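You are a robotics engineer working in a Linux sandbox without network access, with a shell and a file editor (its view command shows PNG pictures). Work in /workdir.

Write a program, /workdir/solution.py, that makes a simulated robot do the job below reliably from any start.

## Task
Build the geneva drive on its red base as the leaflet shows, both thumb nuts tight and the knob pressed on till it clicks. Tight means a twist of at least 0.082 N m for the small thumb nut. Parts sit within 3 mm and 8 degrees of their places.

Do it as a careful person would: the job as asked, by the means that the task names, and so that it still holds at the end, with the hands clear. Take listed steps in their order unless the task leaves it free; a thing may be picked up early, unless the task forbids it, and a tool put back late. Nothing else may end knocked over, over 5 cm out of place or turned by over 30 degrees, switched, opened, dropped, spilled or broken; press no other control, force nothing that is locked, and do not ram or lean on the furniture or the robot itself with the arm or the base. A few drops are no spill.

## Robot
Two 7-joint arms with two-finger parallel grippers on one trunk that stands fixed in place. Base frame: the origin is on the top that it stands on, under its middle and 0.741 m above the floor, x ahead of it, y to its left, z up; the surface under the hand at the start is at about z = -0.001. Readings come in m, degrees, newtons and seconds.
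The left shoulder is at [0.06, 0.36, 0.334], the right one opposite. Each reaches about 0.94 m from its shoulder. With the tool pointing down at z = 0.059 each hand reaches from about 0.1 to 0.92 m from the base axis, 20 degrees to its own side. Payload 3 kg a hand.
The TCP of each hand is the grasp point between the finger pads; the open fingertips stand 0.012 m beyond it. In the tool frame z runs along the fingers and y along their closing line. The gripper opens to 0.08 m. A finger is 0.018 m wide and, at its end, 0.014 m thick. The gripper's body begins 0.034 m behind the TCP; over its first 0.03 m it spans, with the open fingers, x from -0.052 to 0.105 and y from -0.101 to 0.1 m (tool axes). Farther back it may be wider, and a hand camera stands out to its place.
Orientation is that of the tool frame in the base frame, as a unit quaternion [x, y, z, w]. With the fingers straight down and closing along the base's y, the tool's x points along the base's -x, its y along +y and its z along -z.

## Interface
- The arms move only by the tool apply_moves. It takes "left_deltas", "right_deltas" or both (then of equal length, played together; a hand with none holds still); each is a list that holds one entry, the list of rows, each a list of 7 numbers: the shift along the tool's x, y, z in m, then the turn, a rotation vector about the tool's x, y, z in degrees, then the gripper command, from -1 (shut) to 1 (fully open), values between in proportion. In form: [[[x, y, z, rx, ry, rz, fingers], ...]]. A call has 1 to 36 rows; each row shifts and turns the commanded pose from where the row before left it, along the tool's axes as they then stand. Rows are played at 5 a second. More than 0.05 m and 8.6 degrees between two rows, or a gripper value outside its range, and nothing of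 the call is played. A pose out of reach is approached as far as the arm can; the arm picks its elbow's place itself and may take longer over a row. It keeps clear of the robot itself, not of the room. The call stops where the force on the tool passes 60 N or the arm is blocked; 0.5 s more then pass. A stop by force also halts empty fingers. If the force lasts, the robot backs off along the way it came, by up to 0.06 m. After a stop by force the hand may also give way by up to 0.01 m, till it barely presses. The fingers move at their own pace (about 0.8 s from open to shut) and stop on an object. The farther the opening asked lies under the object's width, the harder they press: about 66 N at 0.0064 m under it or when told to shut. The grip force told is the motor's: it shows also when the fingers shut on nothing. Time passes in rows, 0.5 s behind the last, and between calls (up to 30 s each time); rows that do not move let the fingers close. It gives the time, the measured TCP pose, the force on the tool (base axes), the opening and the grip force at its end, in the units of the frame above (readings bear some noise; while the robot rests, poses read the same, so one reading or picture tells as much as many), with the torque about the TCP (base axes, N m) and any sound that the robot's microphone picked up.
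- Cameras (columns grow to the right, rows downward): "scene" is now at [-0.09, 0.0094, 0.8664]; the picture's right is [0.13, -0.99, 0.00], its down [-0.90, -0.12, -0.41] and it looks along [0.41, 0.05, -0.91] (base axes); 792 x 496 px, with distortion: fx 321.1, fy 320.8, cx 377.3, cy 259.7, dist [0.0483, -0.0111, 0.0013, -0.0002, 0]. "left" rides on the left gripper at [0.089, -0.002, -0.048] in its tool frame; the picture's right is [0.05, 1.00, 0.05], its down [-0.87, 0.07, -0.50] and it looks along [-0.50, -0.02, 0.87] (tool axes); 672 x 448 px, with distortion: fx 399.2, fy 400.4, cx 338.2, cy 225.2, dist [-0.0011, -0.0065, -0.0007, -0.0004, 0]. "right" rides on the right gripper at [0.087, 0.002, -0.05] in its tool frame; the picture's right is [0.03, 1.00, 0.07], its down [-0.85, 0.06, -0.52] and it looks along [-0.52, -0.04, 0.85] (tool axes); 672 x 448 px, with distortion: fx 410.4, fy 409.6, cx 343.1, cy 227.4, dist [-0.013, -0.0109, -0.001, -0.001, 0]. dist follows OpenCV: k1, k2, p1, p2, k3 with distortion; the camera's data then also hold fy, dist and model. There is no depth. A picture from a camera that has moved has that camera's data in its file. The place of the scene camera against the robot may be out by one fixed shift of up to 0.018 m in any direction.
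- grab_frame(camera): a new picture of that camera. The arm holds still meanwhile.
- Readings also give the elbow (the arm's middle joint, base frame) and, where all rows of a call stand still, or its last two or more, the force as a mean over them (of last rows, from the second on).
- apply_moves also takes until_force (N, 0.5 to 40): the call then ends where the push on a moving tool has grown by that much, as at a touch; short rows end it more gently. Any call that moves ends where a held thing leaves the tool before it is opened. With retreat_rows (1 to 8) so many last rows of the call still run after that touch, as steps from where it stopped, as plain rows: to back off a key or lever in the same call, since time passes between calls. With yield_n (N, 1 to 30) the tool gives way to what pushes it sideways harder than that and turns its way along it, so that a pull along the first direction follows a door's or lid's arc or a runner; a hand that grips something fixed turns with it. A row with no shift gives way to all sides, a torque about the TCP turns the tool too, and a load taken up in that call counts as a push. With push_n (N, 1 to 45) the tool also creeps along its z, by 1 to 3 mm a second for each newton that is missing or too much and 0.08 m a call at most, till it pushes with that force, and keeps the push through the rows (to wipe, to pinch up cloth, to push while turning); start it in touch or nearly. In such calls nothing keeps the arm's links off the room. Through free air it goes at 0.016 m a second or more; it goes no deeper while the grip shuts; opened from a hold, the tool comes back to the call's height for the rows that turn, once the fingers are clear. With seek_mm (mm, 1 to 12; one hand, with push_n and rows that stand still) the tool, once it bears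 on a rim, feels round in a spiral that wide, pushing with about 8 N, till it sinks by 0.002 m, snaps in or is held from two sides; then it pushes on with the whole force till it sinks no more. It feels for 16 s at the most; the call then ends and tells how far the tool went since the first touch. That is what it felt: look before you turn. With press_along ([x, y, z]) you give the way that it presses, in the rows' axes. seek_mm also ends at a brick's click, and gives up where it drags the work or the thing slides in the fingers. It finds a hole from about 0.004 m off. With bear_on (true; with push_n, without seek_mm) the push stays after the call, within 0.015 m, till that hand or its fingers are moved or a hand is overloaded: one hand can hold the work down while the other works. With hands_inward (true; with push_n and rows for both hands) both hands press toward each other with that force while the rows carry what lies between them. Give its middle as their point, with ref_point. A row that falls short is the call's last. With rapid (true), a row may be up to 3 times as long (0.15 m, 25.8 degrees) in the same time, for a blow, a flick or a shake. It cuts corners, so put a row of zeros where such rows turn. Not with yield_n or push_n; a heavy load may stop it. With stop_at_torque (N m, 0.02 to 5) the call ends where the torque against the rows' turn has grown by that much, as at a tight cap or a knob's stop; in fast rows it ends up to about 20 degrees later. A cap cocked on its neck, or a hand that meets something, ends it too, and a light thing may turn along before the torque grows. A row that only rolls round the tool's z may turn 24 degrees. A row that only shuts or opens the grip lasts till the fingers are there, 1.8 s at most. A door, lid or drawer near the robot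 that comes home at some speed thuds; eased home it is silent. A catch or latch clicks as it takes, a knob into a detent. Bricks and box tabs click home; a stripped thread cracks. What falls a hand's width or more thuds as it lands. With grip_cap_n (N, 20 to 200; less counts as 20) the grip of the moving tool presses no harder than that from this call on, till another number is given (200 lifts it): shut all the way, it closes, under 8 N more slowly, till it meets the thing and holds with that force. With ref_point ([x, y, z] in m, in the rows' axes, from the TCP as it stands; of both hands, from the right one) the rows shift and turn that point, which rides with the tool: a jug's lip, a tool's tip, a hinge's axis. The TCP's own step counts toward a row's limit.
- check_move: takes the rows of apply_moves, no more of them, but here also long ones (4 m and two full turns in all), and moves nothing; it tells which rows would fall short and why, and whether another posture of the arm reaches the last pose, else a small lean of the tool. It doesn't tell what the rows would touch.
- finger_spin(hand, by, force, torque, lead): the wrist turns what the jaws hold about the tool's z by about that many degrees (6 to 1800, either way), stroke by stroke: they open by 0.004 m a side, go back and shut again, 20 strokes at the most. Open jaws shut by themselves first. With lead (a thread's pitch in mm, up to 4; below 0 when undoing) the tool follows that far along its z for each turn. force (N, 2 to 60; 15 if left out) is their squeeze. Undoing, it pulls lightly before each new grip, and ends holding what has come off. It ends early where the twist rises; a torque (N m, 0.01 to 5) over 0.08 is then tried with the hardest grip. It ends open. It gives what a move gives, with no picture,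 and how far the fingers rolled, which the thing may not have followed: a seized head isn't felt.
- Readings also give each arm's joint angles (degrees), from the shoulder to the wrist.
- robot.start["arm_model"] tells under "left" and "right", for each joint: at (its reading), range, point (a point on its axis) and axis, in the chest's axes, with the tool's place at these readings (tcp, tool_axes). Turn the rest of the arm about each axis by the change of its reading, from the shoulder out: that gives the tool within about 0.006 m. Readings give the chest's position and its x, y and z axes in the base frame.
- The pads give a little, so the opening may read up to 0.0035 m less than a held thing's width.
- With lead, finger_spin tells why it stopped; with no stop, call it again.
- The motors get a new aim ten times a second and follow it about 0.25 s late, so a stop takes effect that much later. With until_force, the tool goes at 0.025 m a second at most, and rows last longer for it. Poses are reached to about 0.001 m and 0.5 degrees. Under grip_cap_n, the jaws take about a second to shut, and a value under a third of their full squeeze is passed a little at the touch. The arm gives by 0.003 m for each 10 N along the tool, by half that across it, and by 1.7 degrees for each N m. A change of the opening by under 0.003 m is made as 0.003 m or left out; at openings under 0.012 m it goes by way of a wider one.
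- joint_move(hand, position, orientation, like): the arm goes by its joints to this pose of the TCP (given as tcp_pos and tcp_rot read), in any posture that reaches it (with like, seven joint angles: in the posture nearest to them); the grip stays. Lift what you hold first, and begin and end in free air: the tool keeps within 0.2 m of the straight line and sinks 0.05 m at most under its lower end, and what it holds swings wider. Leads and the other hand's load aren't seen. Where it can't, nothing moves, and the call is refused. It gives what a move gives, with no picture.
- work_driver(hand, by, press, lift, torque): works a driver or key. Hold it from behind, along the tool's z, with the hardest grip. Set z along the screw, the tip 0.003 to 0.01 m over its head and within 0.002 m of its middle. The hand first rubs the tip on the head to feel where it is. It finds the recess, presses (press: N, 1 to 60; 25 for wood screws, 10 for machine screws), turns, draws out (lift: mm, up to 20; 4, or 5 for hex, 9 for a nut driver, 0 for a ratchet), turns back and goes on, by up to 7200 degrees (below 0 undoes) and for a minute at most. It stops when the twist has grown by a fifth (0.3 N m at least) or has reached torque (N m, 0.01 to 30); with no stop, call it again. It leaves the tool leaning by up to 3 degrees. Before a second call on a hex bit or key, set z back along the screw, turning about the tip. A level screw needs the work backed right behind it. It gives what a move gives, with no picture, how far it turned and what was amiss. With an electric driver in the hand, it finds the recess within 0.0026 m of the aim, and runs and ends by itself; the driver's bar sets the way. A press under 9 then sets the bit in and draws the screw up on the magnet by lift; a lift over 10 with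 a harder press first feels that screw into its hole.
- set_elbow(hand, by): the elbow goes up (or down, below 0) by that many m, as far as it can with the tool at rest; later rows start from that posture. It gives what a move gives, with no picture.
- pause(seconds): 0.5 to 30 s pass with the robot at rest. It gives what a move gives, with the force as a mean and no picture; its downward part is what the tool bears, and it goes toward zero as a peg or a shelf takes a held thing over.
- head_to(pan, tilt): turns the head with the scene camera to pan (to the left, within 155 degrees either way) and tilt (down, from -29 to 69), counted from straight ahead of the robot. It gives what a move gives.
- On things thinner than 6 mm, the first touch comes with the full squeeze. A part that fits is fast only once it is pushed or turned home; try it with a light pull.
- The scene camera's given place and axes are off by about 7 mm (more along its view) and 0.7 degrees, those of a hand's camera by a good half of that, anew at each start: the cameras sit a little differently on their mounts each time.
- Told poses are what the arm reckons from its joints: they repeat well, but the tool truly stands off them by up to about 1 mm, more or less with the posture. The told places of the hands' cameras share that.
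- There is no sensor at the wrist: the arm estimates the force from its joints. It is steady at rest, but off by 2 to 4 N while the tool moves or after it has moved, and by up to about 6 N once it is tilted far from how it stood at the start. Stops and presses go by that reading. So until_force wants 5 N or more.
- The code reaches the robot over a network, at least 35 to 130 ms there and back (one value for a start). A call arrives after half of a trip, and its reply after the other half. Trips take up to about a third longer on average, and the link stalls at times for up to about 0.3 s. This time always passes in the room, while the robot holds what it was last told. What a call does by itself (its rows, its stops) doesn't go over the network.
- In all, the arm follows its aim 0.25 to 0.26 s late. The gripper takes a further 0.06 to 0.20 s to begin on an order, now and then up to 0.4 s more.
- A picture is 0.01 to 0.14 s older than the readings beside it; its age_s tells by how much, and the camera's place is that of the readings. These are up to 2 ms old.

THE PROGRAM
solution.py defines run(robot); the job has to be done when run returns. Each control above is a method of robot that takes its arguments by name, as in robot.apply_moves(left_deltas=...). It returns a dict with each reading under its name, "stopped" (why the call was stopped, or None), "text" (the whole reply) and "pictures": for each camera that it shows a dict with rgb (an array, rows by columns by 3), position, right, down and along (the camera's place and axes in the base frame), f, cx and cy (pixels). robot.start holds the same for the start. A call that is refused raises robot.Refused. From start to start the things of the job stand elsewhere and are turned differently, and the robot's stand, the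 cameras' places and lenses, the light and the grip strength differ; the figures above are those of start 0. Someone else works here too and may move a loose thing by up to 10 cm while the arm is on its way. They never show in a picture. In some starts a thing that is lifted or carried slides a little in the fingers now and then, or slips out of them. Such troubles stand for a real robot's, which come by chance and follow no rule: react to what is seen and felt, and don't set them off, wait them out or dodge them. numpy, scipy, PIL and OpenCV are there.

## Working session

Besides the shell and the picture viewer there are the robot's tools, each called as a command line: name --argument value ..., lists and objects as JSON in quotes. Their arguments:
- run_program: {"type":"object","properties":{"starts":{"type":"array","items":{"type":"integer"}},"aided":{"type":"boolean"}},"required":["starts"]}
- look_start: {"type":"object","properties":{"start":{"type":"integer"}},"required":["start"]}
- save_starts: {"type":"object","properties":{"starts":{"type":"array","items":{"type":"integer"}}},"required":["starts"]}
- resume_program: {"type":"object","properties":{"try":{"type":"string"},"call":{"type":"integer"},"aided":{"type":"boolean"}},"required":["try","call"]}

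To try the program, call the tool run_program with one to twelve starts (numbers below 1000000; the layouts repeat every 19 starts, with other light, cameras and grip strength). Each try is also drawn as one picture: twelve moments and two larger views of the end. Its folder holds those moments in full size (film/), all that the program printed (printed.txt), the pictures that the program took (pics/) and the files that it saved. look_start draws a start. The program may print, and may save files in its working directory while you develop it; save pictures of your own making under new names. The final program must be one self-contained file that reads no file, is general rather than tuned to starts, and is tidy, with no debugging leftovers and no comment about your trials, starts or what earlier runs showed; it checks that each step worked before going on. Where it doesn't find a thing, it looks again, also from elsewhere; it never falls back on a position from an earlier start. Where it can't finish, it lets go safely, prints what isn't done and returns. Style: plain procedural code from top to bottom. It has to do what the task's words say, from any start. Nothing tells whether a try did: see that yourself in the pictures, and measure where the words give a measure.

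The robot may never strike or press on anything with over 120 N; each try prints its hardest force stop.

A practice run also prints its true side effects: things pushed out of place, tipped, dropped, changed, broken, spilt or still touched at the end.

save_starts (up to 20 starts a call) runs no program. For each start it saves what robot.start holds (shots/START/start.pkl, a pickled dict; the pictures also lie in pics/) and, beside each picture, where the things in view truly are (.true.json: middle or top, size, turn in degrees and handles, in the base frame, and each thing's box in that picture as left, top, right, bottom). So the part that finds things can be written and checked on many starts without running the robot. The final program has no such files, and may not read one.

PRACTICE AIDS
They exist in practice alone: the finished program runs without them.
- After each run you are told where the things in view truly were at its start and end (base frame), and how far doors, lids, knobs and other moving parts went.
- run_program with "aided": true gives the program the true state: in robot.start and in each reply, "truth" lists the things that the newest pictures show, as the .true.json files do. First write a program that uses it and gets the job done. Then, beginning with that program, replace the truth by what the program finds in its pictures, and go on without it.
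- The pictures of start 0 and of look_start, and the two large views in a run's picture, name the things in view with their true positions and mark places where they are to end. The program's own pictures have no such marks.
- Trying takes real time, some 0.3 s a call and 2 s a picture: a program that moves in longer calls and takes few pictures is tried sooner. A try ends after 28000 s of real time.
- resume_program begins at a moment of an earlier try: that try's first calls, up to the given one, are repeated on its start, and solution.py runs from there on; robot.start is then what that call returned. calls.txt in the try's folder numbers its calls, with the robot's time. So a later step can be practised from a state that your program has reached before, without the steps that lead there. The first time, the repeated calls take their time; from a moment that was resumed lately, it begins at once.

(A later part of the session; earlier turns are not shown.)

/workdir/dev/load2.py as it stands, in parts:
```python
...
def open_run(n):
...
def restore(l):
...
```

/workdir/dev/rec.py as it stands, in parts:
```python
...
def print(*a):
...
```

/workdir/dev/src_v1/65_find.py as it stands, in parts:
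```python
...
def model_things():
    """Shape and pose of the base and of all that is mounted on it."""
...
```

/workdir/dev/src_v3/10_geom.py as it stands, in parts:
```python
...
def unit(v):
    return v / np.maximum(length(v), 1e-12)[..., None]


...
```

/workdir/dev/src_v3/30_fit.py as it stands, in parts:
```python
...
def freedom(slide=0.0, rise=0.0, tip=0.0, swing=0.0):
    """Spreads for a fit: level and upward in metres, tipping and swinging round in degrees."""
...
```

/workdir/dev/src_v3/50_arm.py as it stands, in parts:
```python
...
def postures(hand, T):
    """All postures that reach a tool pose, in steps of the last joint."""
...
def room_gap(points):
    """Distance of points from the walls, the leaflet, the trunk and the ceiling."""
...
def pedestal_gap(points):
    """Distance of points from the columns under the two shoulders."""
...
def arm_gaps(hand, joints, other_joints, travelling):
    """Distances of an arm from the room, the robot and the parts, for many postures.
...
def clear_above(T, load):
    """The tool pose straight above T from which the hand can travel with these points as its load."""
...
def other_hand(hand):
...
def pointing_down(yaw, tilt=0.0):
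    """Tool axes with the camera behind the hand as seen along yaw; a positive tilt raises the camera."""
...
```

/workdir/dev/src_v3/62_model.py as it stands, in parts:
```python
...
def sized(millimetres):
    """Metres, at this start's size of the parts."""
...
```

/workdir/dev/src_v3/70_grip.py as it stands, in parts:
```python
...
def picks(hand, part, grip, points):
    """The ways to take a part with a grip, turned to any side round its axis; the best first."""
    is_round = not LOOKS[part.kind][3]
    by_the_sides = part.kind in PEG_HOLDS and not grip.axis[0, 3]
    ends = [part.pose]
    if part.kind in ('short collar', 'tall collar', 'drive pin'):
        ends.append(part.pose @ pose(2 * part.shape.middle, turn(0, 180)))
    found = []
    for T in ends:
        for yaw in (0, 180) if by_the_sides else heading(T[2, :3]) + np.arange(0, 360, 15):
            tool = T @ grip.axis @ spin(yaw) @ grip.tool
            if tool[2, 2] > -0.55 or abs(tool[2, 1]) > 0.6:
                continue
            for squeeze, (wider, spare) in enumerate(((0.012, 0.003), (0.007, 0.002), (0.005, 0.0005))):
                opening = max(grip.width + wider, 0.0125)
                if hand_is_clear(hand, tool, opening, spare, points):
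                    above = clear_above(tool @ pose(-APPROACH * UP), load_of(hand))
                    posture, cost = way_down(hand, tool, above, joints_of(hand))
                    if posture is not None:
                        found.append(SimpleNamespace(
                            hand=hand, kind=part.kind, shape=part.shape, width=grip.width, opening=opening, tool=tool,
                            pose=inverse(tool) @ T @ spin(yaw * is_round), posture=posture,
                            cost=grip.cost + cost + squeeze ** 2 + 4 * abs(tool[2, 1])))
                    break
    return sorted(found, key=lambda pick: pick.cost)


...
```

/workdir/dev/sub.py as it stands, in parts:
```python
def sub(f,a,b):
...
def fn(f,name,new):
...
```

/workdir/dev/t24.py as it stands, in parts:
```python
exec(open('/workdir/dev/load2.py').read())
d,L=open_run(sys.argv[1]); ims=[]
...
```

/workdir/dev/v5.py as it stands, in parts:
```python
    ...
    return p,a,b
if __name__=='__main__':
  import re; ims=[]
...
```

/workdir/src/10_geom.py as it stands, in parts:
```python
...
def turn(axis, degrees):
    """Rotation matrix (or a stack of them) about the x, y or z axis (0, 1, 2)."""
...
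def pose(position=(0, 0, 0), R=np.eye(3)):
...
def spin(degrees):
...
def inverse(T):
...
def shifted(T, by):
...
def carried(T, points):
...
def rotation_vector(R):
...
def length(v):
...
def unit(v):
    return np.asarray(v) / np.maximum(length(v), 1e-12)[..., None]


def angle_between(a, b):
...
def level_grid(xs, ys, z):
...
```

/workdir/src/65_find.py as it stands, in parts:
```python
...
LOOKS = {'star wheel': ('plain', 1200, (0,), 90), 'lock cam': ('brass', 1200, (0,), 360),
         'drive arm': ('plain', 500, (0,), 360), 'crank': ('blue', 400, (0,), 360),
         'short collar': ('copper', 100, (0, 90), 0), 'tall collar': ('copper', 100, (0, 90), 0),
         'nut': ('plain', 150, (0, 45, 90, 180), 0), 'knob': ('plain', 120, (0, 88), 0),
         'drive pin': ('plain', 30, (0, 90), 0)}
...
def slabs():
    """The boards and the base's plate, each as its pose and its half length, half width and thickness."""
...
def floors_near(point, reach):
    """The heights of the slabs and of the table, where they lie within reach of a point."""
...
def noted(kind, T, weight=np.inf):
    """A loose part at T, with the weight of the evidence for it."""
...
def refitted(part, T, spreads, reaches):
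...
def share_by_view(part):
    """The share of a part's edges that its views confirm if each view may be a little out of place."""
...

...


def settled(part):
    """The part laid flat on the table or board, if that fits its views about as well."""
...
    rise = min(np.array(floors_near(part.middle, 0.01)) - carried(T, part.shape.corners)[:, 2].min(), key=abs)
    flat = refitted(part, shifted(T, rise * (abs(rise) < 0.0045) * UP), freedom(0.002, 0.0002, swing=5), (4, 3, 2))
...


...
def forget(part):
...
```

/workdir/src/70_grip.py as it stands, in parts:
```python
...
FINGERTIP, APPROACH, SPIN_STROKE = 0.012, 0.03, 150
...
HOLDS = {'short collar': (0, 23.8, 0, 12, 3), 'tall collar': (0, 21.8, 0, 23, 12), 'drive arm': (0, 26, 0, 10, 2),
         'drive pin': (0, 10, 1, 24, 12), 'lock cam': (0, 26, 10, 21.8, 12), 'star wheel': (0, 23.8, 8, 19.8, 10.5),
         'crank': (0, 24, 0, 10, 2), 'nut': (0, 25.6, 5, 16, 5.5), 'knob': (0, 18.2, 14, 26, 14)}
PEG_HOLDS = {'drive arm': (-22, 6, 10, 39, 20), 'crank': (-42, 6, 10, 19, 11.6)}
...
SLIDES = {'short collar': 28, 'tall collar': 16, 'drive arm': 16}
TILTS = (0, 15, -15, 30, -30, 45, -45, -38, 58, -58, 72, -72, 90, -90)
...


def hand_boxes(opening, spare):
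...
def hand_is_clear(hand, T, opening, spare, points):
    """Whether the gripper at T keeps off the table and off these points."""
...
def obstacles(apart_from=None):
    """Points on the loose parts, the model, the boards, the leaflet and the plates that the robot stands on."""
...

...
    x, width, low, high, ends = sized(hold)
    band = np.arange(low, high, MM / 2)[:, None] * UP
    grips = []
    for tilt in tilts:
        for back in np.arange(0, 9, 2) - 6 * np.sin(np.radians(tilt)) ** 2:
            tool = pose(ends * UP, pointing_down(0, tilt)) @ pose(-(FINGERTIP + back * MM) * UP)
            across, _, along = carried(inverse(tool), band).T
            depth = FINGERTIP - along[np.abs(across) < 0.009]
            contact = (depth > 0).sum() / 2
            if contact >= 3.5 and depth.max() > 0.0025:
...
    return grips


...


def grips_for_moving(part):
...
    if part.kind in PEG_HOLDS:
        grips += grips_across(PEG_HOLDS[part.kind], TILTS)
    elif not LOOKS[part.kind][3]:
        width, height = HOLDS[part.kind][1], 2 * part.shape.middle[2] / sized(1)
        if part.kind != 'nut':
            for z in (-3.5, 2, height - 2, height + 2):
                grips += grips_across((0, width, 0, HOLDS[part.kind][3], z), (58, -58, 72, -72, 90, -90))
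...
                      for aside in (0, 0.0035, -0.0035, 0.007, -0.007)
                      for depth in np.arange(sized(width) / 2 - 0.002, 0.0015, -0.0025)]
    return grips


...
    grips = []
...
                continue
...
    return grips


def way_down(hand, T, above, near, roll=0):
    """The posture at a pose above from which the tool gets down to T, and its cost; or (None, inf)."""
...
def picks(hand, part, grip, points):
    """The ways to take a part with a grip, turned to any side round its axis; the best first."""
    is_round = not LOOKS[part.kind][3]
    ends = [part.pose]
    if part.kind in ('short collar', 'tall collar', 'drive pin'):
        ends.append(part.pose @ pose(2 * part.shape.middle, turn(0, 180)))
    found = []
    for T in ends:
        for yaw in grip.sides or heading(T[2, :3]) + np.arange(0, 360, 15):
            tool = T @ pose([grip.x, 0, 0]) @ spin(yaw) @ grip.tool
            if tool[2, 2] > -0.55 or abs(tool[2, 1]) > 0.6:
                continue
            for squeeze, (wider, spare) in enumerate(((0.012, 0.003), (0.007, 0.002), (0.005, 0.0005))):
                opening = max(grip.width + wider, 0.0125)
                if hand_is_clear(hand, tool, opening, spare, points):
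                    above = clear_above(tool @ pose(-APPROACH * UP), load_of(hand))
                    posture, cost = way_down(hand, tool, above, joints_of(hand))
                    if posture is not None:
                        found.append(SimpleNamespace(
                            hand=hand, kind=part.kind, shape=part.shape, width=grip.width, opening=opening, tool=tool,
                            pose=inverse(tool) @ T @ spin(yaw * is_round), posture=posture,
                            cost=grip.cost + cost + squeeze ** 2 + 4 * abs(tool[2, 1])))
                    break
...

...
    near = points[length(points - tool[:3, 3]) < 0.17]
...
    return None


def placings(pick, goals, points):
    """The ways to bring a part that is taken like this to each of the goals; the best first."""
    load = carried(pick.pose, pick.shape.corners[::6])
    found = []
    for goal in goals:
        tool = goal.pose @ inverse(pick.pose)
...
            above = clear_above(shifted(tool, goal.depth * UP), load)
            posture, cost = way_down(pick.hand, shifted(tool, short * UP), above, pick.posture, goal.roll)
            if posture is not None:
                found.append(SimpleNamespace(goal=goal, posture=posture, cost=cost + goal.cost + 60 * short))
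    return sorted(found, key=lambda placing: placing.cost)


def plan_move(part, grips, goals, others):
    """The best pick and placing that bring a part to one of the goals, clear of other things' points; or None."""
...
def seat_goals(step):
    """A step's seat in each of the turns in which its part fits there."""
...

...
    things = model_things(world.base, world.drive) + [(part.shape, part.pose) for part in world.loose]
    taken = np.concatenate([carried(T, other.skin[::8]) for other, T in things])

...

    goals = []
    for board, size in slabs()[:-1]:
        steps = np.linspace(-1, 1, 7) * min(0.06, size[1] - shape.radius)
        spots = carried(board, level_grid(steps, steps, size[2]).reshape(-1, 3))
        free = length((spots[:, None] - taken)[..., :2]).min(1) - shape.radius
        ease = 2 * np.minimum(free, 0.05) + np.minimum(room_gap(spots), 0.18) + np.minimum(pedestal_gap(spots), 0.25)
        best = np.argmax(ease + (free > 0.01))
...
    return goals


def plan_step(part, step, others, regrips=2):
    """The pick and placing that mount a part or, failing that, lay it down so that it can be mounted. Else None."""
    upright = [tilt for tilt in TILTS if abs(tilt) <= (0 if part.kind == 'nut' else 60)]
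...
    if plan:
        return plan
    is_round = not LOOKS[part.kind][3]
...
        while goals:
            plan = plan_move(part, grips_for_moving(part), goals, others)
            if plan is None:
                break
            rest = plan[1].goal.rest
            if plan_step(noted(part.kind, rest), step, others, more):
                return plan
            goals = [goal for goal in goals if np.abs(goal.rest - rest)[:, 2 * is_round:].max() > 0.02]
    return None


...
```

View /workdir/dev/a.png

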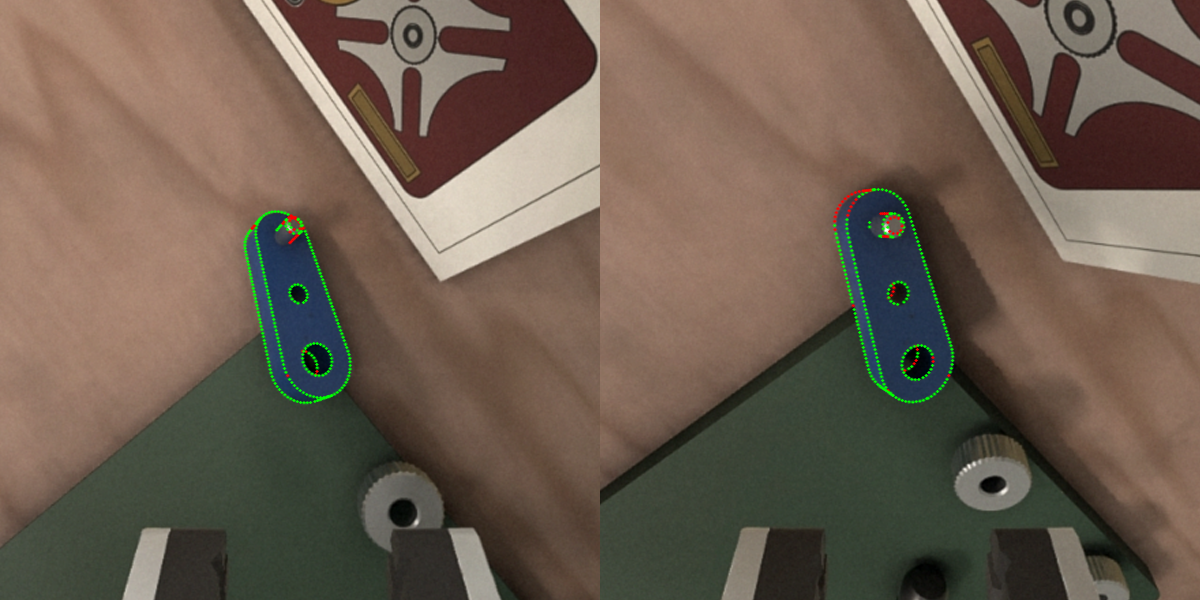

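```bash
cd /workdir && rm -rf dev/src_v3 && cp -r src dev/src_v3 && python3 - <<'P'
exec(open('dev/sub.py').read())
f='70_grip.py'
fn(f,'grips_across','''def grips_across(hold, tilts, sides=None):
    """Grips that close across a hold's axis, with the tool at these tilts against it; from any side by default."""
    x, width, low, high, ends = sized(hold)
    band = np.arange(low, high, MM / 2)[:, None] * UP
    grips = []
    for tilt in tilts:
        for back in np.arange(0, 9, 2) - 6 * np.sin(np.radians(tilt)) ** 2:
            tool = pose(ends * UP, pointing_down(0, tilt)) @ pose(-(FINGERTIP + back * MM) * UP)
            across, _, along = carried(inverse(tool), band).T
            depth = FINGERTIP - along[np.abs(across) < 0.009]
            contact = (depth > 0).sum() / 2
            if contact >= 3.5 and depth.max() > 0.0025:
                cost = abs(tilt) / 12 + 0.5 * max(0, 8 - contact) + 0.1 * back + 0.6
                grips.append(SimpleNamespace(x=x, tool=tool, width=width, sides=sides, cost=cost))
    return grips


def main_grips(kind, tilts):
    return grips_across(HOLDS[kind], tilts, (0, 180) if kind in PEG_HOLDS else None)
''')
fn(f,'grips_for_moving','''def grips_for_moving(part):
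    """All grips that carry a part as it lies: also by its peg, by one end or from end to end."""
    grips = main_grips(part.kind, TILTS)
    if part.kind in PEG_HOLDS:
        grips += grips_across(PEG_HOLDS[part.kind], TILTS)
    elif not LOOKS[part.kind][3]:
        width, height = HOLDS[part.kind][1], 2 * part.shape.middle[2] / sized(1)
        if part.kind != 'nut':
            for z in (-3.5, 2, height - 2, height + 2):
                grips += grips_across((0, width, 0, HOLDS[part.kind][3], z), (58, -58, 72, -72, 90, -90))
        for side in (90, -90):
            endwise = pose(part.shape.middle, turn(1, 90) @ turn(2, side))
            grips += [SimpleNamespace(x=0, tool=endwise @ pose([aside, 0, depth - FINGERTIP]), width=sized(height),
                                      sides=None, cost=8 - 400 * depth + 500 * abs(aside))
                      for aside in (0, 0.0035, -0.0035, 0.007, -0.007)
                      for depth in np.arange(sized(width) / 2 - 0.002, 0.0015, -0.0025)]
    return grips


def rough_grips(part):
    """Grips from above between any two opposite spots of a part. It may shift as the fingers shut."""
    skin, middle = carried(part.pose, part.shape.skin), carried(part.pose, part.shape.core.mean(0))
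    grips = []
    for yaw, tilt in np.mgrid[0:360:15, -45:46:15].T.reshape(-1, 2):
        for aside, depth in np.mgrid[-8:9:8, -6:7:3].T.reshape(-1, 2) * MM:
            tool = pose(middle, pointing_down(yaw, tilt)) @ pose([aside, 0, depth - FINGERTIP])
            local = carried(inverse(tool), skin)
            between = local[(np.abs(local[:, 0]) < 0.009) & (local[:, 2] < FINGERTIP)]
            if len(between) < 10:
                continue
            one, other = (between[np.abs(between[:, 1] - y) < MM].mean(0) for y in np.sort(between[:, 1])[[0, -1]]))
            skew, width = angle_between(other - one, [0, 1, 0]), np.ptp(between[:, 1])
            hold = FINGERTIP - max(one[2], other[2])
            if skew < 14 and hold > 0.002 and max(abs(one[0]), abs(other[0])) < 0.0065 and width < 0.04:
                centred = inverse(part.pose) @ tool @ pose([0, (one[1] + other[1]) / 2, 0])
                cost = skew / 5 + abs(tilt) / 15 + 200 * abs(aside) + 600 * max(0, 0.005 - hold)
                grips.append(SimpleNamespace(x=0, tool=centred, width=width, sides=(0,), cost=cost))
    return grips
''')
sub(f,"    by_the_sides = part.kind in PEG_HOLDS and not grip.axis[0, 3]\n","")
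sub(f,"(0, 180) if by_the_sides else heading","grip.sides or heading")
sub(f,"T @ grip.axis @ spin(yaw)","T @ pose([grip.x, 0, 0]) @ spin(yaw)")
fn(f,'placings','''def least_height(pick, tool, most, points):
    """How far above a tool pose, up to most, the hand has to stay to be clear both shut and open; or None."""
    near = points[length(points - tool[:3, 3]) < 0.17]
    for height in np.arange(0, most + MM, 0.002):
        if all(hand_is_clear(pick.hand, shifted(tool, height * UP), pick.width + wider, 0.001, near)
               for wider in (0.007, -0.001)):
            return height
    return None


def placings(pick, goals, points):
    """The ways to bring a part that is taken like this to each of the goals; the best first."""
    load = carried(pick.pose, pick.shape.corners[::6])
    found = []
    for goal in goals:
        tool = goal.pose @ inverse(pick.pose)
        short = least_height(pick, tool, goal.slide, points)
        if short is not None:
            above = clear_above(shifted(tool, goal.depth * UP), load)
            posture, cost = way_down(pick.hand, shifted(tool, short * UP), above, pick.posture, goal.roll)
            if posture is not None:
                found.append(SimpleNamespace(goal=goal, posture=posture, cost=cost + goal.cost + 60 * short))
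    return sorted(found, key=lambda placing: placing.cost)
''')
fn(f,'resting_goals','''def resting_goals(shape, leans):
    """Free places on the boards at which to let a part go with one of these leans, and how it then rests."""
    things = model_things(world.base, world.drive) + [(part.shape, part.pose) for part in world.loose]
    taken = np.concatenate([carried(T, other.skin[::8]) for other, T in things])

    def on_spot(spot, R):
        return pose(spot - (shape.corners @ R[2]).min() * UP, R)

    goals = []
    for board, size in slabs()[:-1]:
        steps = np.linspace(-1, 1, 7) * min(0.06, size[1] - shape.radius)
        spots = carried(board, level_grid(steps, steps, size[2]).reshape(-1, 3))
        free = length((spots[:, None] - taken)[..., :2]).min(1) - shape.radius
        ease = 2 * np.minimum(free, 0.05) + np.minimum(room_gap(spots), 0.18) + np.minimum(pedestal_gap(spots), 0.25)
        best = np.argmax(ease + (free > 0.01))
        for R in (turn(2, yaw) @ lean for lean in leans for yaw in range(0, 360, 30) if free[best] > 0.01):
            flat = laid_flat(R, (0, 90, 180))
            goals.append(SimpleNamespace(pose=on_spot(spots[best], R), rest=on_spot(spots[best], flat), depth=0, slide=0,
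                                         roll=0, cost=angle_between(R[:, 2], flat[:, 2]) / 6 + 10 * (0.53 - ease[best])))
    return goals
''')
fn(f,'plan_step','''def plan_step(part, step, others, regrips=2):
    """The pick and placing that mount a part or, failing that, lay it down so that it can be mounted. Else None."""
    upright = [tilt for tilt in TILTS if abs(tilt) <= (0 if part.kind == 'nut' else 60)]
    plan = plan_move(part, main_grips(part.kind, upright), seat_goals(step), others)
    if plan:
        return plan
    is_round = not LOOKS[part.kind][3]
    for more, leans in enumerate([STANDING, LYING][:min(regrips, 1 + is_round)]):
        goals = resting_goals(part.shape, leans)
        while goals:
            plan = plan_move(part, grips_for_moving(part), goals, others)
            if plan is None:
                break
            rest = plan[1].goal.rest
            if plan_step(noted(part.kind, rest), step, others, more):
                return plan
            goals = [goal for goal in goals if np.abs(goal.rest - rest)[:, 2 * is_round:].max() > 0.02]
    return None


def plan_rescue(part, others):
    """The pick and placing that only get a part out of a tight spot onto a board; or None."""
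    return plan_move(part, rough_grips(part), resting_goals(part.shape, [part.pose[:3, :3]]), others)
''')
sub(f,"72, -72, 90, -90)\n\n","72, -72, 90, -90)\nSTANDING, LYING = turn(1, [0, 15, -15]), turn(1, [90, -90])\n\n")
f='65_find.py'
fn(f,'settled','''def laid_flat(R, tilts):
    """These axes, tipped to the nearest of the tilts."""
    tilt = angle_between(R[:, 2], UP)
    excess = tilt - min(tilts, key=lambda rest: abs(rest - tilt))
    return Rotation.from_rotvec(unit(np.cross(R[:, 2], UP)) * np.radians(excess)).as_matrix() @ R


def settled(part):
    """The part laid flat on the table or board, if that fits its views about as well."""
    T = pose(part.middle, laid_flat(part.pose[:3, :3], LOOKS[part.kind][2])) @ pose(-part.shape.middle)
    rise = min(np.array(floors_near(part.middle, 0.01)) - carried(T, part.shape.corners)[:, 2].min(), key=abs)
    flat = refitted(part, shifted(T, rise * (abs(rise) < 0.0045) * UP), freedom(0.002, 0.0002, swing=5), (4, 3, 2))
    nearly_flat = angle_between(T[:3, 2], part.pose[:3, 2]) < 9
    return flat if nearly_flat and share_by_view(flat) > 0.85 * share_by_view(part) else part
''')
sub('10_geom.py',"    return v / np.maximum","    return np.asarray(v) / np.maximum")
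P
cat > dev/t30.py <<'P'
# replan from a logged state: run:view:kind
exec(open('/workdir/dev/load2.py').read())
def chain(part,step,verbose=True):
    o=[]
    for i in range(5):
        t0=time.time(); others=obstacles(part); plan=plan_step(part,step,others); tag=''
        if plan is None: plan=plan_rescue(part,others); tag='RESCUE'
        if plan is None: o.append('NO PLAN'); break
        pk,pl=plan
        o.append(f'{tag} {pk.hand} down {angle_between(pk.tool[:3,2],-UP):.0f} c {pk.cost:.1f}+{pl.cost:.1f} w {pk.width*1000:.0f}+{(pk.opening-pk.width)*1000:.0f} {time.time()-t0:.0f}s')
        if pl.goal.rest is None: break
        forget(part); part=noted(part.kind,pl.goal.rest); world.loose.append(part)
    return o
if __name__=='__main__':
  for a in sys.argv[1:]:
    run,i,kind=a.split(':'); kind=kind.replace('_',' ')
    d,L=open_run(run); restore(L[int(i)]); part=[p for p in world.loose if p.kind==kind][-1]
    print(a,chain(part,STEPS[len(world.built)]))
P
grep -n -A3 "close lock" runs/023_start96/debug.txt | cut -c1-180 | head -20; grep -B2 -A8 "no free way" runs/023_start95/debug.txt | cut -c1-180 | head -40;  python3 dev/t30.py 023_start92:50:crank 023_start92:52:crank 023_start92:54:crank
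```

```text
49:[156 t244 v39] close lock cam ('lock cam', array([202.27, 339.18,  15.49]), 'lean', 0, 'weight', 1049)
50-[156 t244 v39] PRINT no hand can take the lock cam as it lies
51:[164 t262 v41] close lock cam ('lock cam', array([202.24, 339.18,  15.25]), 'lean', 0, 'weight', 1043)
52-[164 t262 v41] take lock cam right tilt -30 w 27.7 cost 11.9 [  46.   81.   62.   48.  -37.   89. -117.]
53-[170 t275 v42]     take share 0.73 [-0.21 -0.38  0.24]
54-[174 t281 v42]    taken gap 27.400000000000002
--
58:[187 t304 v45] close lock cam ('lock cam', array([ 359.37, -362.33,   15.13]), 'lean', 0, 'weight', 1112)
59-[187 t304 v45] take lock cam left tilt 0 w 27.7 cost 1.5 [  66.   62.    3.   59.   -4.   59. -115.]
60-[196 t318 v46]     take share 0.77 [-0.35  0.02 -0.25]
61-[200 t325 v46]    taken gap 27.400000000000002
[307 t651 v72] close nut ('nut', array([ 115.76, -136.05,   19.63]), 'lean', 0, 'weight', 262)
[307 t651 v72] take nut right tilt 0 w 26.1 cost 3.5 [ 126.   13.  -60.  158. -144.  -19. -145.]
[311 t659 v72] PRINT the right arm finds no free way
[311 t659 v72] PRINT the right arm finds no free way
[311 t659 v72] PRINT the right arm finds no free way
[311 t659 v72] PRINT the right arm finds no free way
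[311 t659 v72] PRINT the right arm does not get there
[321 t676 v74] close nut ('nut', array([ 115.76, -136.11,   19.68]), 'lean', 0, 'weight', 264)
[321 t676 v74] take nut left tilt 0 w 26.1 cost 4.3 [  5.  73.  79. 130. -84.  71.  47.]
[327 t685 v75]     take share 0.61 [-0.07  0.23  0.16]
[331 t692 v75]    taken gap 25.1
[337 t701 v76]     held [0.44, 0.5] [-0.03 -0.4  -0.21] [-0.01 -0.31 -0.03] gap 25.1
[337 t701 v76]     model 0.67 4052 [-0.08 -0.25  0.61] [-0.02  0.04  0.04] drive 3.0
[338 t703 v76]     screw to [251.45  42.27  76.19]
--
[353 t888 v79] close knob ('knob', array([ 342.09, -364.13,    8.61]), 'lean', 88, 'weight', 225)
[353 t888 v79] take knob right tilt -58 w 18.6 cost 5.9 [-18.   2.  29. 161. -35.  44. -19.]
[353 t888 v79] PRINT the left arm finds no free way
[364 t906 v80]     take share 0.56 [-0.03 -0.39  0.09]
[368 t912 v80]    taken gap 17.5
[374 t922 v81]     held [0.45, 0.52] [-0.03 -0.09  0.6 ] [ 0.13 -0.72  0.05] gap 17.5
[374 t922 v81]     model 0.39 1573 [-0.3   0.85  0.49] [-0.04  0.09 -0.36] drive 1.1
[375 t924 v81]     lower to [257.63 131.3   88.78]
[376 t927 v81]     apply_moves {'until_force': 7} [257.3 131.6  96.3] F [0.9, -1.1, -0.6] stopped in row 11 (right hand): the force on the tool changed by as much as was asked; the
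[377 t929 v81]     apply_moves {'push_n': 8, 'seek_mm': 2} [257.5 131.7  88. ] F [-0.6, -2.7, 1.4] stopped in row 9 (right hand): it sank and bears again, or is held from two sides
[377 t929 v81]     lowered True [-0.13  0.4  -0.78]Traceback (most recent call last):
  File "/workdir/dev/t30.py", line 2, in <module>
    exec(open('/workdir/dev/load2.py').read())
    ~~~~^^^^^^^^^^^^^^^^^^^^^^^^^^^^^^^^^^^^^^
  File "<string>", line 1, in <module>
  File "<string>", line 3, in <module>
  File "/workdir/src/70_grip.py", line 101
    one, other = (between[np.abs(between[:, 1] - y) < MM].mean(0) for y in np.sort(between[:, 1])[[0, -1]]))
                                                                                                           ^
SyntaxError: unmatched ')'
```

```bash
cd /workdir && sed -i 's/\[\[0, -1\]\]))$/[[0, -1]])/' src/70_grip.py && python3 dev/t30.py 023_start92:50:crank 023_start92:52:crank 023_start92:54:crank 023_start96:40:lock_cam 023_start96:42:lock_cam
```

```text
023_start92:50:crank ['RESCUE left down 15 c 8.6+5.7 w 29+12 2s', ' left down 0 c 1.0+0.3 w 24+12 0s']
023_start92:52:crank ['RESCUE left down 15 c 8.6+5.7 w 29+12 2s', ' left down 0 c 1.0+0.3 w 24+12 0s']
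023_start92:54:crank ['RESCUE left down 15 c 8.6+5.8 w 29+12 2s', ' left down 0 c 1.0+0.3 w 24+12 0s']
023_start96:40:lock_cam ['NO PLAN']
023_start96:42:lock_cam [' right down 30 c 11.6+1.0 w 28+5 5s', ' left down 0 c 1.5+0.7 w 28+12 0s']
```

```bash
cd /workdir && cat > dev/t31.py <<'P'
# map of pick costs near the left pedestal
__name__='x'; exec(open('/workdir/dev/t30.py').read())
d,L=open_run('023_start96'); restore(L[40]); world.loose=[]
b=int(np.argmax([B[1,3] for B in world.boards])); world.boards[b]=pose([0.285,0.36,world.table])
for kind in sys.argv[1:]:
    kind=kind.replace('_',' '); print(kind)
    for x in (0.18,0.2,0.22,0.24):
        row=''
        for y in np.arange(0.27,0.46,0.03):
            part=noted(kind,pose([x,y,world.table+sized(12)],turn(2,100))); others=obstacles()
            around = np.concatenate([others[length(others - part.middle) < 0.2], carried(part.pose, part.shape.skin)])
            best=None
            for g in sorted(grips_for_moving(part),key=lambda g:g.cost):
                if best and g.cost>best.cost: break
                for h in HANDS:
                    for p in picks(h,part,g,around)[:1]:
                        if not best or p.cost<best.cost: best=p
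            row+='      ----' if not best else f' {best.hand[0]}{angle_between(best.tool[:3,2],-UP)*np.sign(best.tool[2,0]):+3.0f}:{best.cost:4.1f}'
        print(x,row,flush=True)
P
python3 dev/t31.py lock_cam > /tmp/a.txt & python3 dev/t31.py short_collar > /tmp/b.txt; wait; cat /tmp/a.txt /tmp/b.txt
```

```text
lock cam
0.18  r-15: 4.6      ----      ----      ----      ----      ---- l-15: 7.7
0.2  r-15: 3.4 r-15: 4.4      ----      ----      ---- l-15: 7.5 l-15: 6.6
0.22  r-15: 3.5 r-15: 3.4 r-15: 3.8 r-15: 4.4 l-15: 6.8 l-15: 6.8 l-15: 6.9
0.24  r -0: 1.9 r-15: 3.6 r-15: 3.6 r-15: 4.0 r-15: 5.4 l-15: 6.6 l-15: 6.5
short collar
0.18  r-15: 3.9 r-30: 7.2      ----      ----      ----      ---- l-15: 6.6
0.2  r-15: 2.8 r-15: 3.7      ----      ----      ---- l-15: 6.4 l-15: 5.5
0.22  r-15: 2.6 r-15: 2.7 r-15: 2.9 r-15: 3.7 l-15: 5.6 l-15: 5.7 l-15: 5.8
0.24  r -0: 1.6 r-15: 2.8 r-15: 2.7 r-15: 3.0 l-15: 5.6 l-15: 5.5 l-15: 5.4
```

```bash
cd /workdir && cat > dev/t32.py <<'P'
__name__='x'; exec(open('/workdir/dev/t30.py').read())
d,L=open_run('023_start96'); restore(L[40]); world.loose=[]
print(world.parked)
for x,y in ((0.18,0.36),(0.18,0.40),(0.2,0.36),(0.2,0.39)):
    print(x,y)
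    for h in HANDS:
        for tilt in (-38,-30,-22,-15,0,30,45,58,72):
            best=(-1,None,None,None)
            for yaw in range(0,360,10):
                T=pose([x,y,world.table+0.015],pointing_down(yaw,tilt))@pose(-FINGERTIP*UP)
                q=postures(h,T)
                if len(q):
                    g=arm_gaps(h,q,world.parked[other_hand(h)],False); i=g.min(0).argmax()
                    if g.min(0)[i]>best[0]: best=(g.min(0)[i],yaw,(g[:,i]*1000).round(),q[i].round())
            if best[0]>-0.012: print('  ',h,tilt,*best[1:])
P
python3 dev/t32.py
```

```text
{'left': array([-30., -55.,   0., 135.,   0., 100., -75.]), 'right': array([-30., -55.,   0., 135.,   0., 100., -75.])}
0.18 0.36
   left -38 190 [187.  15.  -0. 547.  23.] [  56.  -91. -120.  167.  -88.  106. -123.]
   left -30 180 [119.   6. 116. 471.  33.] [  21.   38.  -26.  151. -150.  -28.  -35.]
   left -22 180 [133.  -5.  79. 449.  42.] [-22.  33.  32. 158. 139. -21.  51.]
   right -38 180 [ 97.  17. 372.  49.  23.] [-141.  -94. -108.   57.  -43.   74.  -97.]
   right -30 180 [ 92.   6. 375.  10.  33.] [-133.  -75. -136.   64.  -17.   62. -103.]
   right -22 180 [140.  -5. 363.  13.  42.] [ 37.  91.  73.  66. -61.  71. -85.]
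0.18 0.4
   left -38 190 [177.  22.  17. 553.  23.] [ -57.   17.   31.  172.  -30.   36. -163.]
   left -30 200 [125.  12. 125. 558.  33.] [  -2.   38.  -22.  149. -155.  -28.  -29.]
   left -22 200 [146.   1.  95. 553.  42.] [  -7.   31.  -19.  155. -156.  -19.  -29.]
   left -15 200 [179.  -9.  25. 494.  47.] [ 142.  -26. -144.  166.  124.  -13.   73.]
   left 45 70 [196.  -8.  21. 527.  11.] [ -5.  19. -26. 169.  50.  46. -15.]
   right -38 170 [ 74.  10. 379.  33.  23.] [-130.  -85. -130.   48.  -15.   65.  -99.]
   right -30 170 [ 93.   7. 374.  16.  33.] [ 47.  88.  60.  52. -36.  65. -89.]
   right -22 170 [100.  -1. 371.   1.  42.] [-134.  -89. -113.   54.  -52.   67.  -81.]
   right -15 170 [103. -10. 369. -10.  47.] [-134.  -92. -107.   55.  -66.   70.  -75.]
   right 45 330 [109.  -8. 376.  37.  11.] [-136.  -76. -136.   72.    4.   39.   85.]
0.2 0.36
   left -38 200 [168.  28.  25. 414.  23.] [-148.  -17.  151.  170.   35.   38. -195.]
   left -30 180 [118.  26. 135. 494.  33.] [-19.  39.  23. 147. 155. -30.  29.]
   left -22 180 [138.  15. 104. 477.  42.] [-15.  32.  21. 153. 154. -21.  31.]
   left -15 180 [153.   5.  78. 480.  47.] [  11.   26.  -21.  158. -150.  -13.  -39.]
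   left 30 50 [130. -10.  89. 558.  33.] [ 112.  -48. -130.  154.  134.  -29. -103.]
   left 45 50 [179.   5.  45. 578.  11.] [-75.  24.  40. 171.  -4.  34.  23.]
   right -38 170 [ 99.  34. 376.  50.  23.] [  42.   77.   47.   67.  -12.   58. -101.]
   right -30 180 [104.  26. 370.  39.  33.] [-141.  -89. -113.   59.  -45.   71.  -95.]
   right -22 180 [129.  15. 367.  17.  42.] [ 40.  83.  61.  65. -46.  66. -91.]
   right -15 180 [147.   5. 362.  10.  47.] [-143.  -88. -110.   67.  -64.   70.  -83.]
   right 30 310 [ 54. -10. 352.   3.  33.] [-124.  -57. -155.   92.   18.   20.  101.]
   right 45 310 [146.   5. 351.  42.  11.] [-143.  -68. -135.   95.   12.   13.   91.]
0.2 0.39
   left -38 210 [166.  32.  81. 517.  23.] [ -30.   14.   10.  171.    7.   33. -177.]
   left -30 190 [109.  29. 141. 561.  33.] [-26.  38.  18. 146. 159. -30.  23.]
   left -22 190 [141.  18.  67. 494.  42.] [-47.  38.  45. 157. 125. -29.  63.]
   left -15 190 [157.   8.  30. 478.  47.] [ 143.  -28. -139.  164.  120.  -17.   73.]
   left 0 160 [202. -11.   7. 544.  52.] [ -36.   16.    8.  169. -155.    5.  -73.]
   left 30 320 [ 96.  -5. 117. 433.  33.] [  18.   36.    1.  151.  153.  -25. -173.]
   left 45 320 [ 60.   9.  25. 255.  11.] [-101.  -31.  134.  170.   23.   36.  -37.]
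   right -38 160 [ 85.  23. 380.  37.  23.] [ 49.  74.  37.  64.   3.  51. -99.]
   right -30 180 [ 78.  29. 372.  31.  33.] [-130.  -96. -103.   37.  -53.   80.  -99.]
   right -22 170 [131.  17. 368.  20.  42.] [-139.  -97. -100.   55.  -67.   72.  -79.]
   right -15 160 [126.   7. 366.   7.  47.] [ 41.  87.  67.  62. -62.  64. -65.]
   right 30 320 [ 87.  -5. 370.  15.  33.] [-131.  -67. -144.   79.   -6.   32.  107.]
   right 45 320 [126.   9. 369.  51.  10.] [-143.  -76. -131.   81.   -4.   28.   95.]
```

```bash
cd /workdir && cat src/00_head.py src/10_geom.py > solution.py && cat >> solution.py <<'P'

def run(robot):
    r=robot.start; h='right'
    S=pose(r[h+'_tcp_pos'],Rotation.from_quat(r[h+'_tcp_rot']).as_matrix())
    def row(A,B):
        D=inverse(A)@B; return [*map(float,D[:3,3]),*map(float,np.degrees(rotation_vector(D[:3,:3]))),-0.2]
    first=True
    for y in (0.33,0.38):
      for yaw,tilt in ((180,0),(180,-15),(180,-24)):
        Ts=[S]+[pose([x,y,0.006],turn(2,yaw)@turn(1,180+tilt))@pose([0,0,-0.012]) for x in np.arange(0.25,0.139,-0.005)]
        a=robot.check_move(right_deltas=[[row(A,B) for A,B in zip(Ts,Ts[1:])]])
        print(y,yaw,tilt,a['text'][:600 if first else 230].replace('\n',' / ')); first=False
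P
```

```text
(no output)
```

resume_program --try "023_start96" --call 170

```text
start 96: the program ran to its end; ended at 276 s after 6 calls; force stops 0; side effects: none; picture: runs/027_start96/film.png
truly, at the start (base frame, m): model base middle [0.358, 0.011, 0.032], turned -93.0 degrees; short collar middle [0.252, 0.249, 0.01], turned -133.0 degrees; tall collar middle [0.174, 0.226, 0.016], turned -81.0 degrees; drive arm middle [0.385, 0.181, 0.025], turned -153.0 degrees; drive pin middle [0.208, 0.175, 0.009], turned -2.0 degrees; lock cam middle [0.202, 0.339, 0.015], turned -160.0 degrees; star wheel middle [0.288, -0.213, 0.014], turned 98.0 degrees; blue crank middle [0.419, -0.226, 0.014], turned 171.0 degrees; small thumb nut middle [0.422, -0.275, 0.013], turned -167.0 degrees; small thumb nut middle [0.411, -0.179, 0.013], turned 35.0 degrees; crank knob middle [0.501, -0.303, 0.013], turned -154.0 degrees; geneva drive leaflet middle [0.597, 0.045, 0.123], turned -74.0 degrees; star board middle [0.385, -0.281, -0.003], turned -66.0 degrees
truly, at the end (base frame, m): model base middle [0.359, 0.011, 0.032], turned -93.0 degrees; tall collar middle [0.357, -0.026, 0.018], turned -8.0 degrees; drive arm middle [0.375, 0.047, 0.04], turned -2.0 degrees; drive pin middle [0.413, 0.045, 0.032], turned -36.0 degrees; lock cam middle [0.202, 0.339, 0.015], turned -160.0 degrees; star wheel middle [0.288, -0.213, 0.014], turned 98.0 degrees; cam board middle [0.273, 0.257, -0.003], turned -78.0 degrees
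0.33 180 0 right hand would fall short: row 9, 10, 11, 12, 13, 14, 15, 16, 17, 18, 19, 20, 21, 22, 23 (row 9: the arm would meet the robot's body; short by 0.004 m and 0.0 degrees; no clear posture reaches the last pose from here)
0.33 180 -15 right hand would fall short: row 13, 14, 15, 16, 17, 18, 19, 20, 21, 22, 23 (row 13: the arm would meet the robot's body; short by 0.007 m and 0.0 degrees; no clear posture reaches the last pose from here)
0.33 180 -24 right hand would fall short: row 15, 16, 17, 18, 19, 20, 21, 22, 23 (row 15: the arm would meet the robot's body; short by 0.007 m and 0.0 degrees; no clear posture reaches the last pose from here)
0.38 180 0 right hand would fall short: row 9, 10, 11, 12, 13, 14, 15, 16, 17, 18, 19, 20, 21, 22, 23 (row 9: the arm would meet the robot's body; short by 0.004 m and 0.0 degrees; no clear posture reaches the last pose from here)
0.38 180 -15 right hand would fall short: row 13, 14, 15, 16, 17, 18, 19, 20, 21, 22, 23 (row 13: the arm would meet the robot's body; short by 0.007 m and 0.0 degrees; no clear posture reaches the last pose from here)
0.38 180 -24 right hand would fall short: row 15, 16, 17, 18, 19, 20, 21, 22, 23 (row 15: the arm would meet the robot's body; short by 0.006 m and 0.0 degrees; no clear posture reaches the last pose from here)
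```

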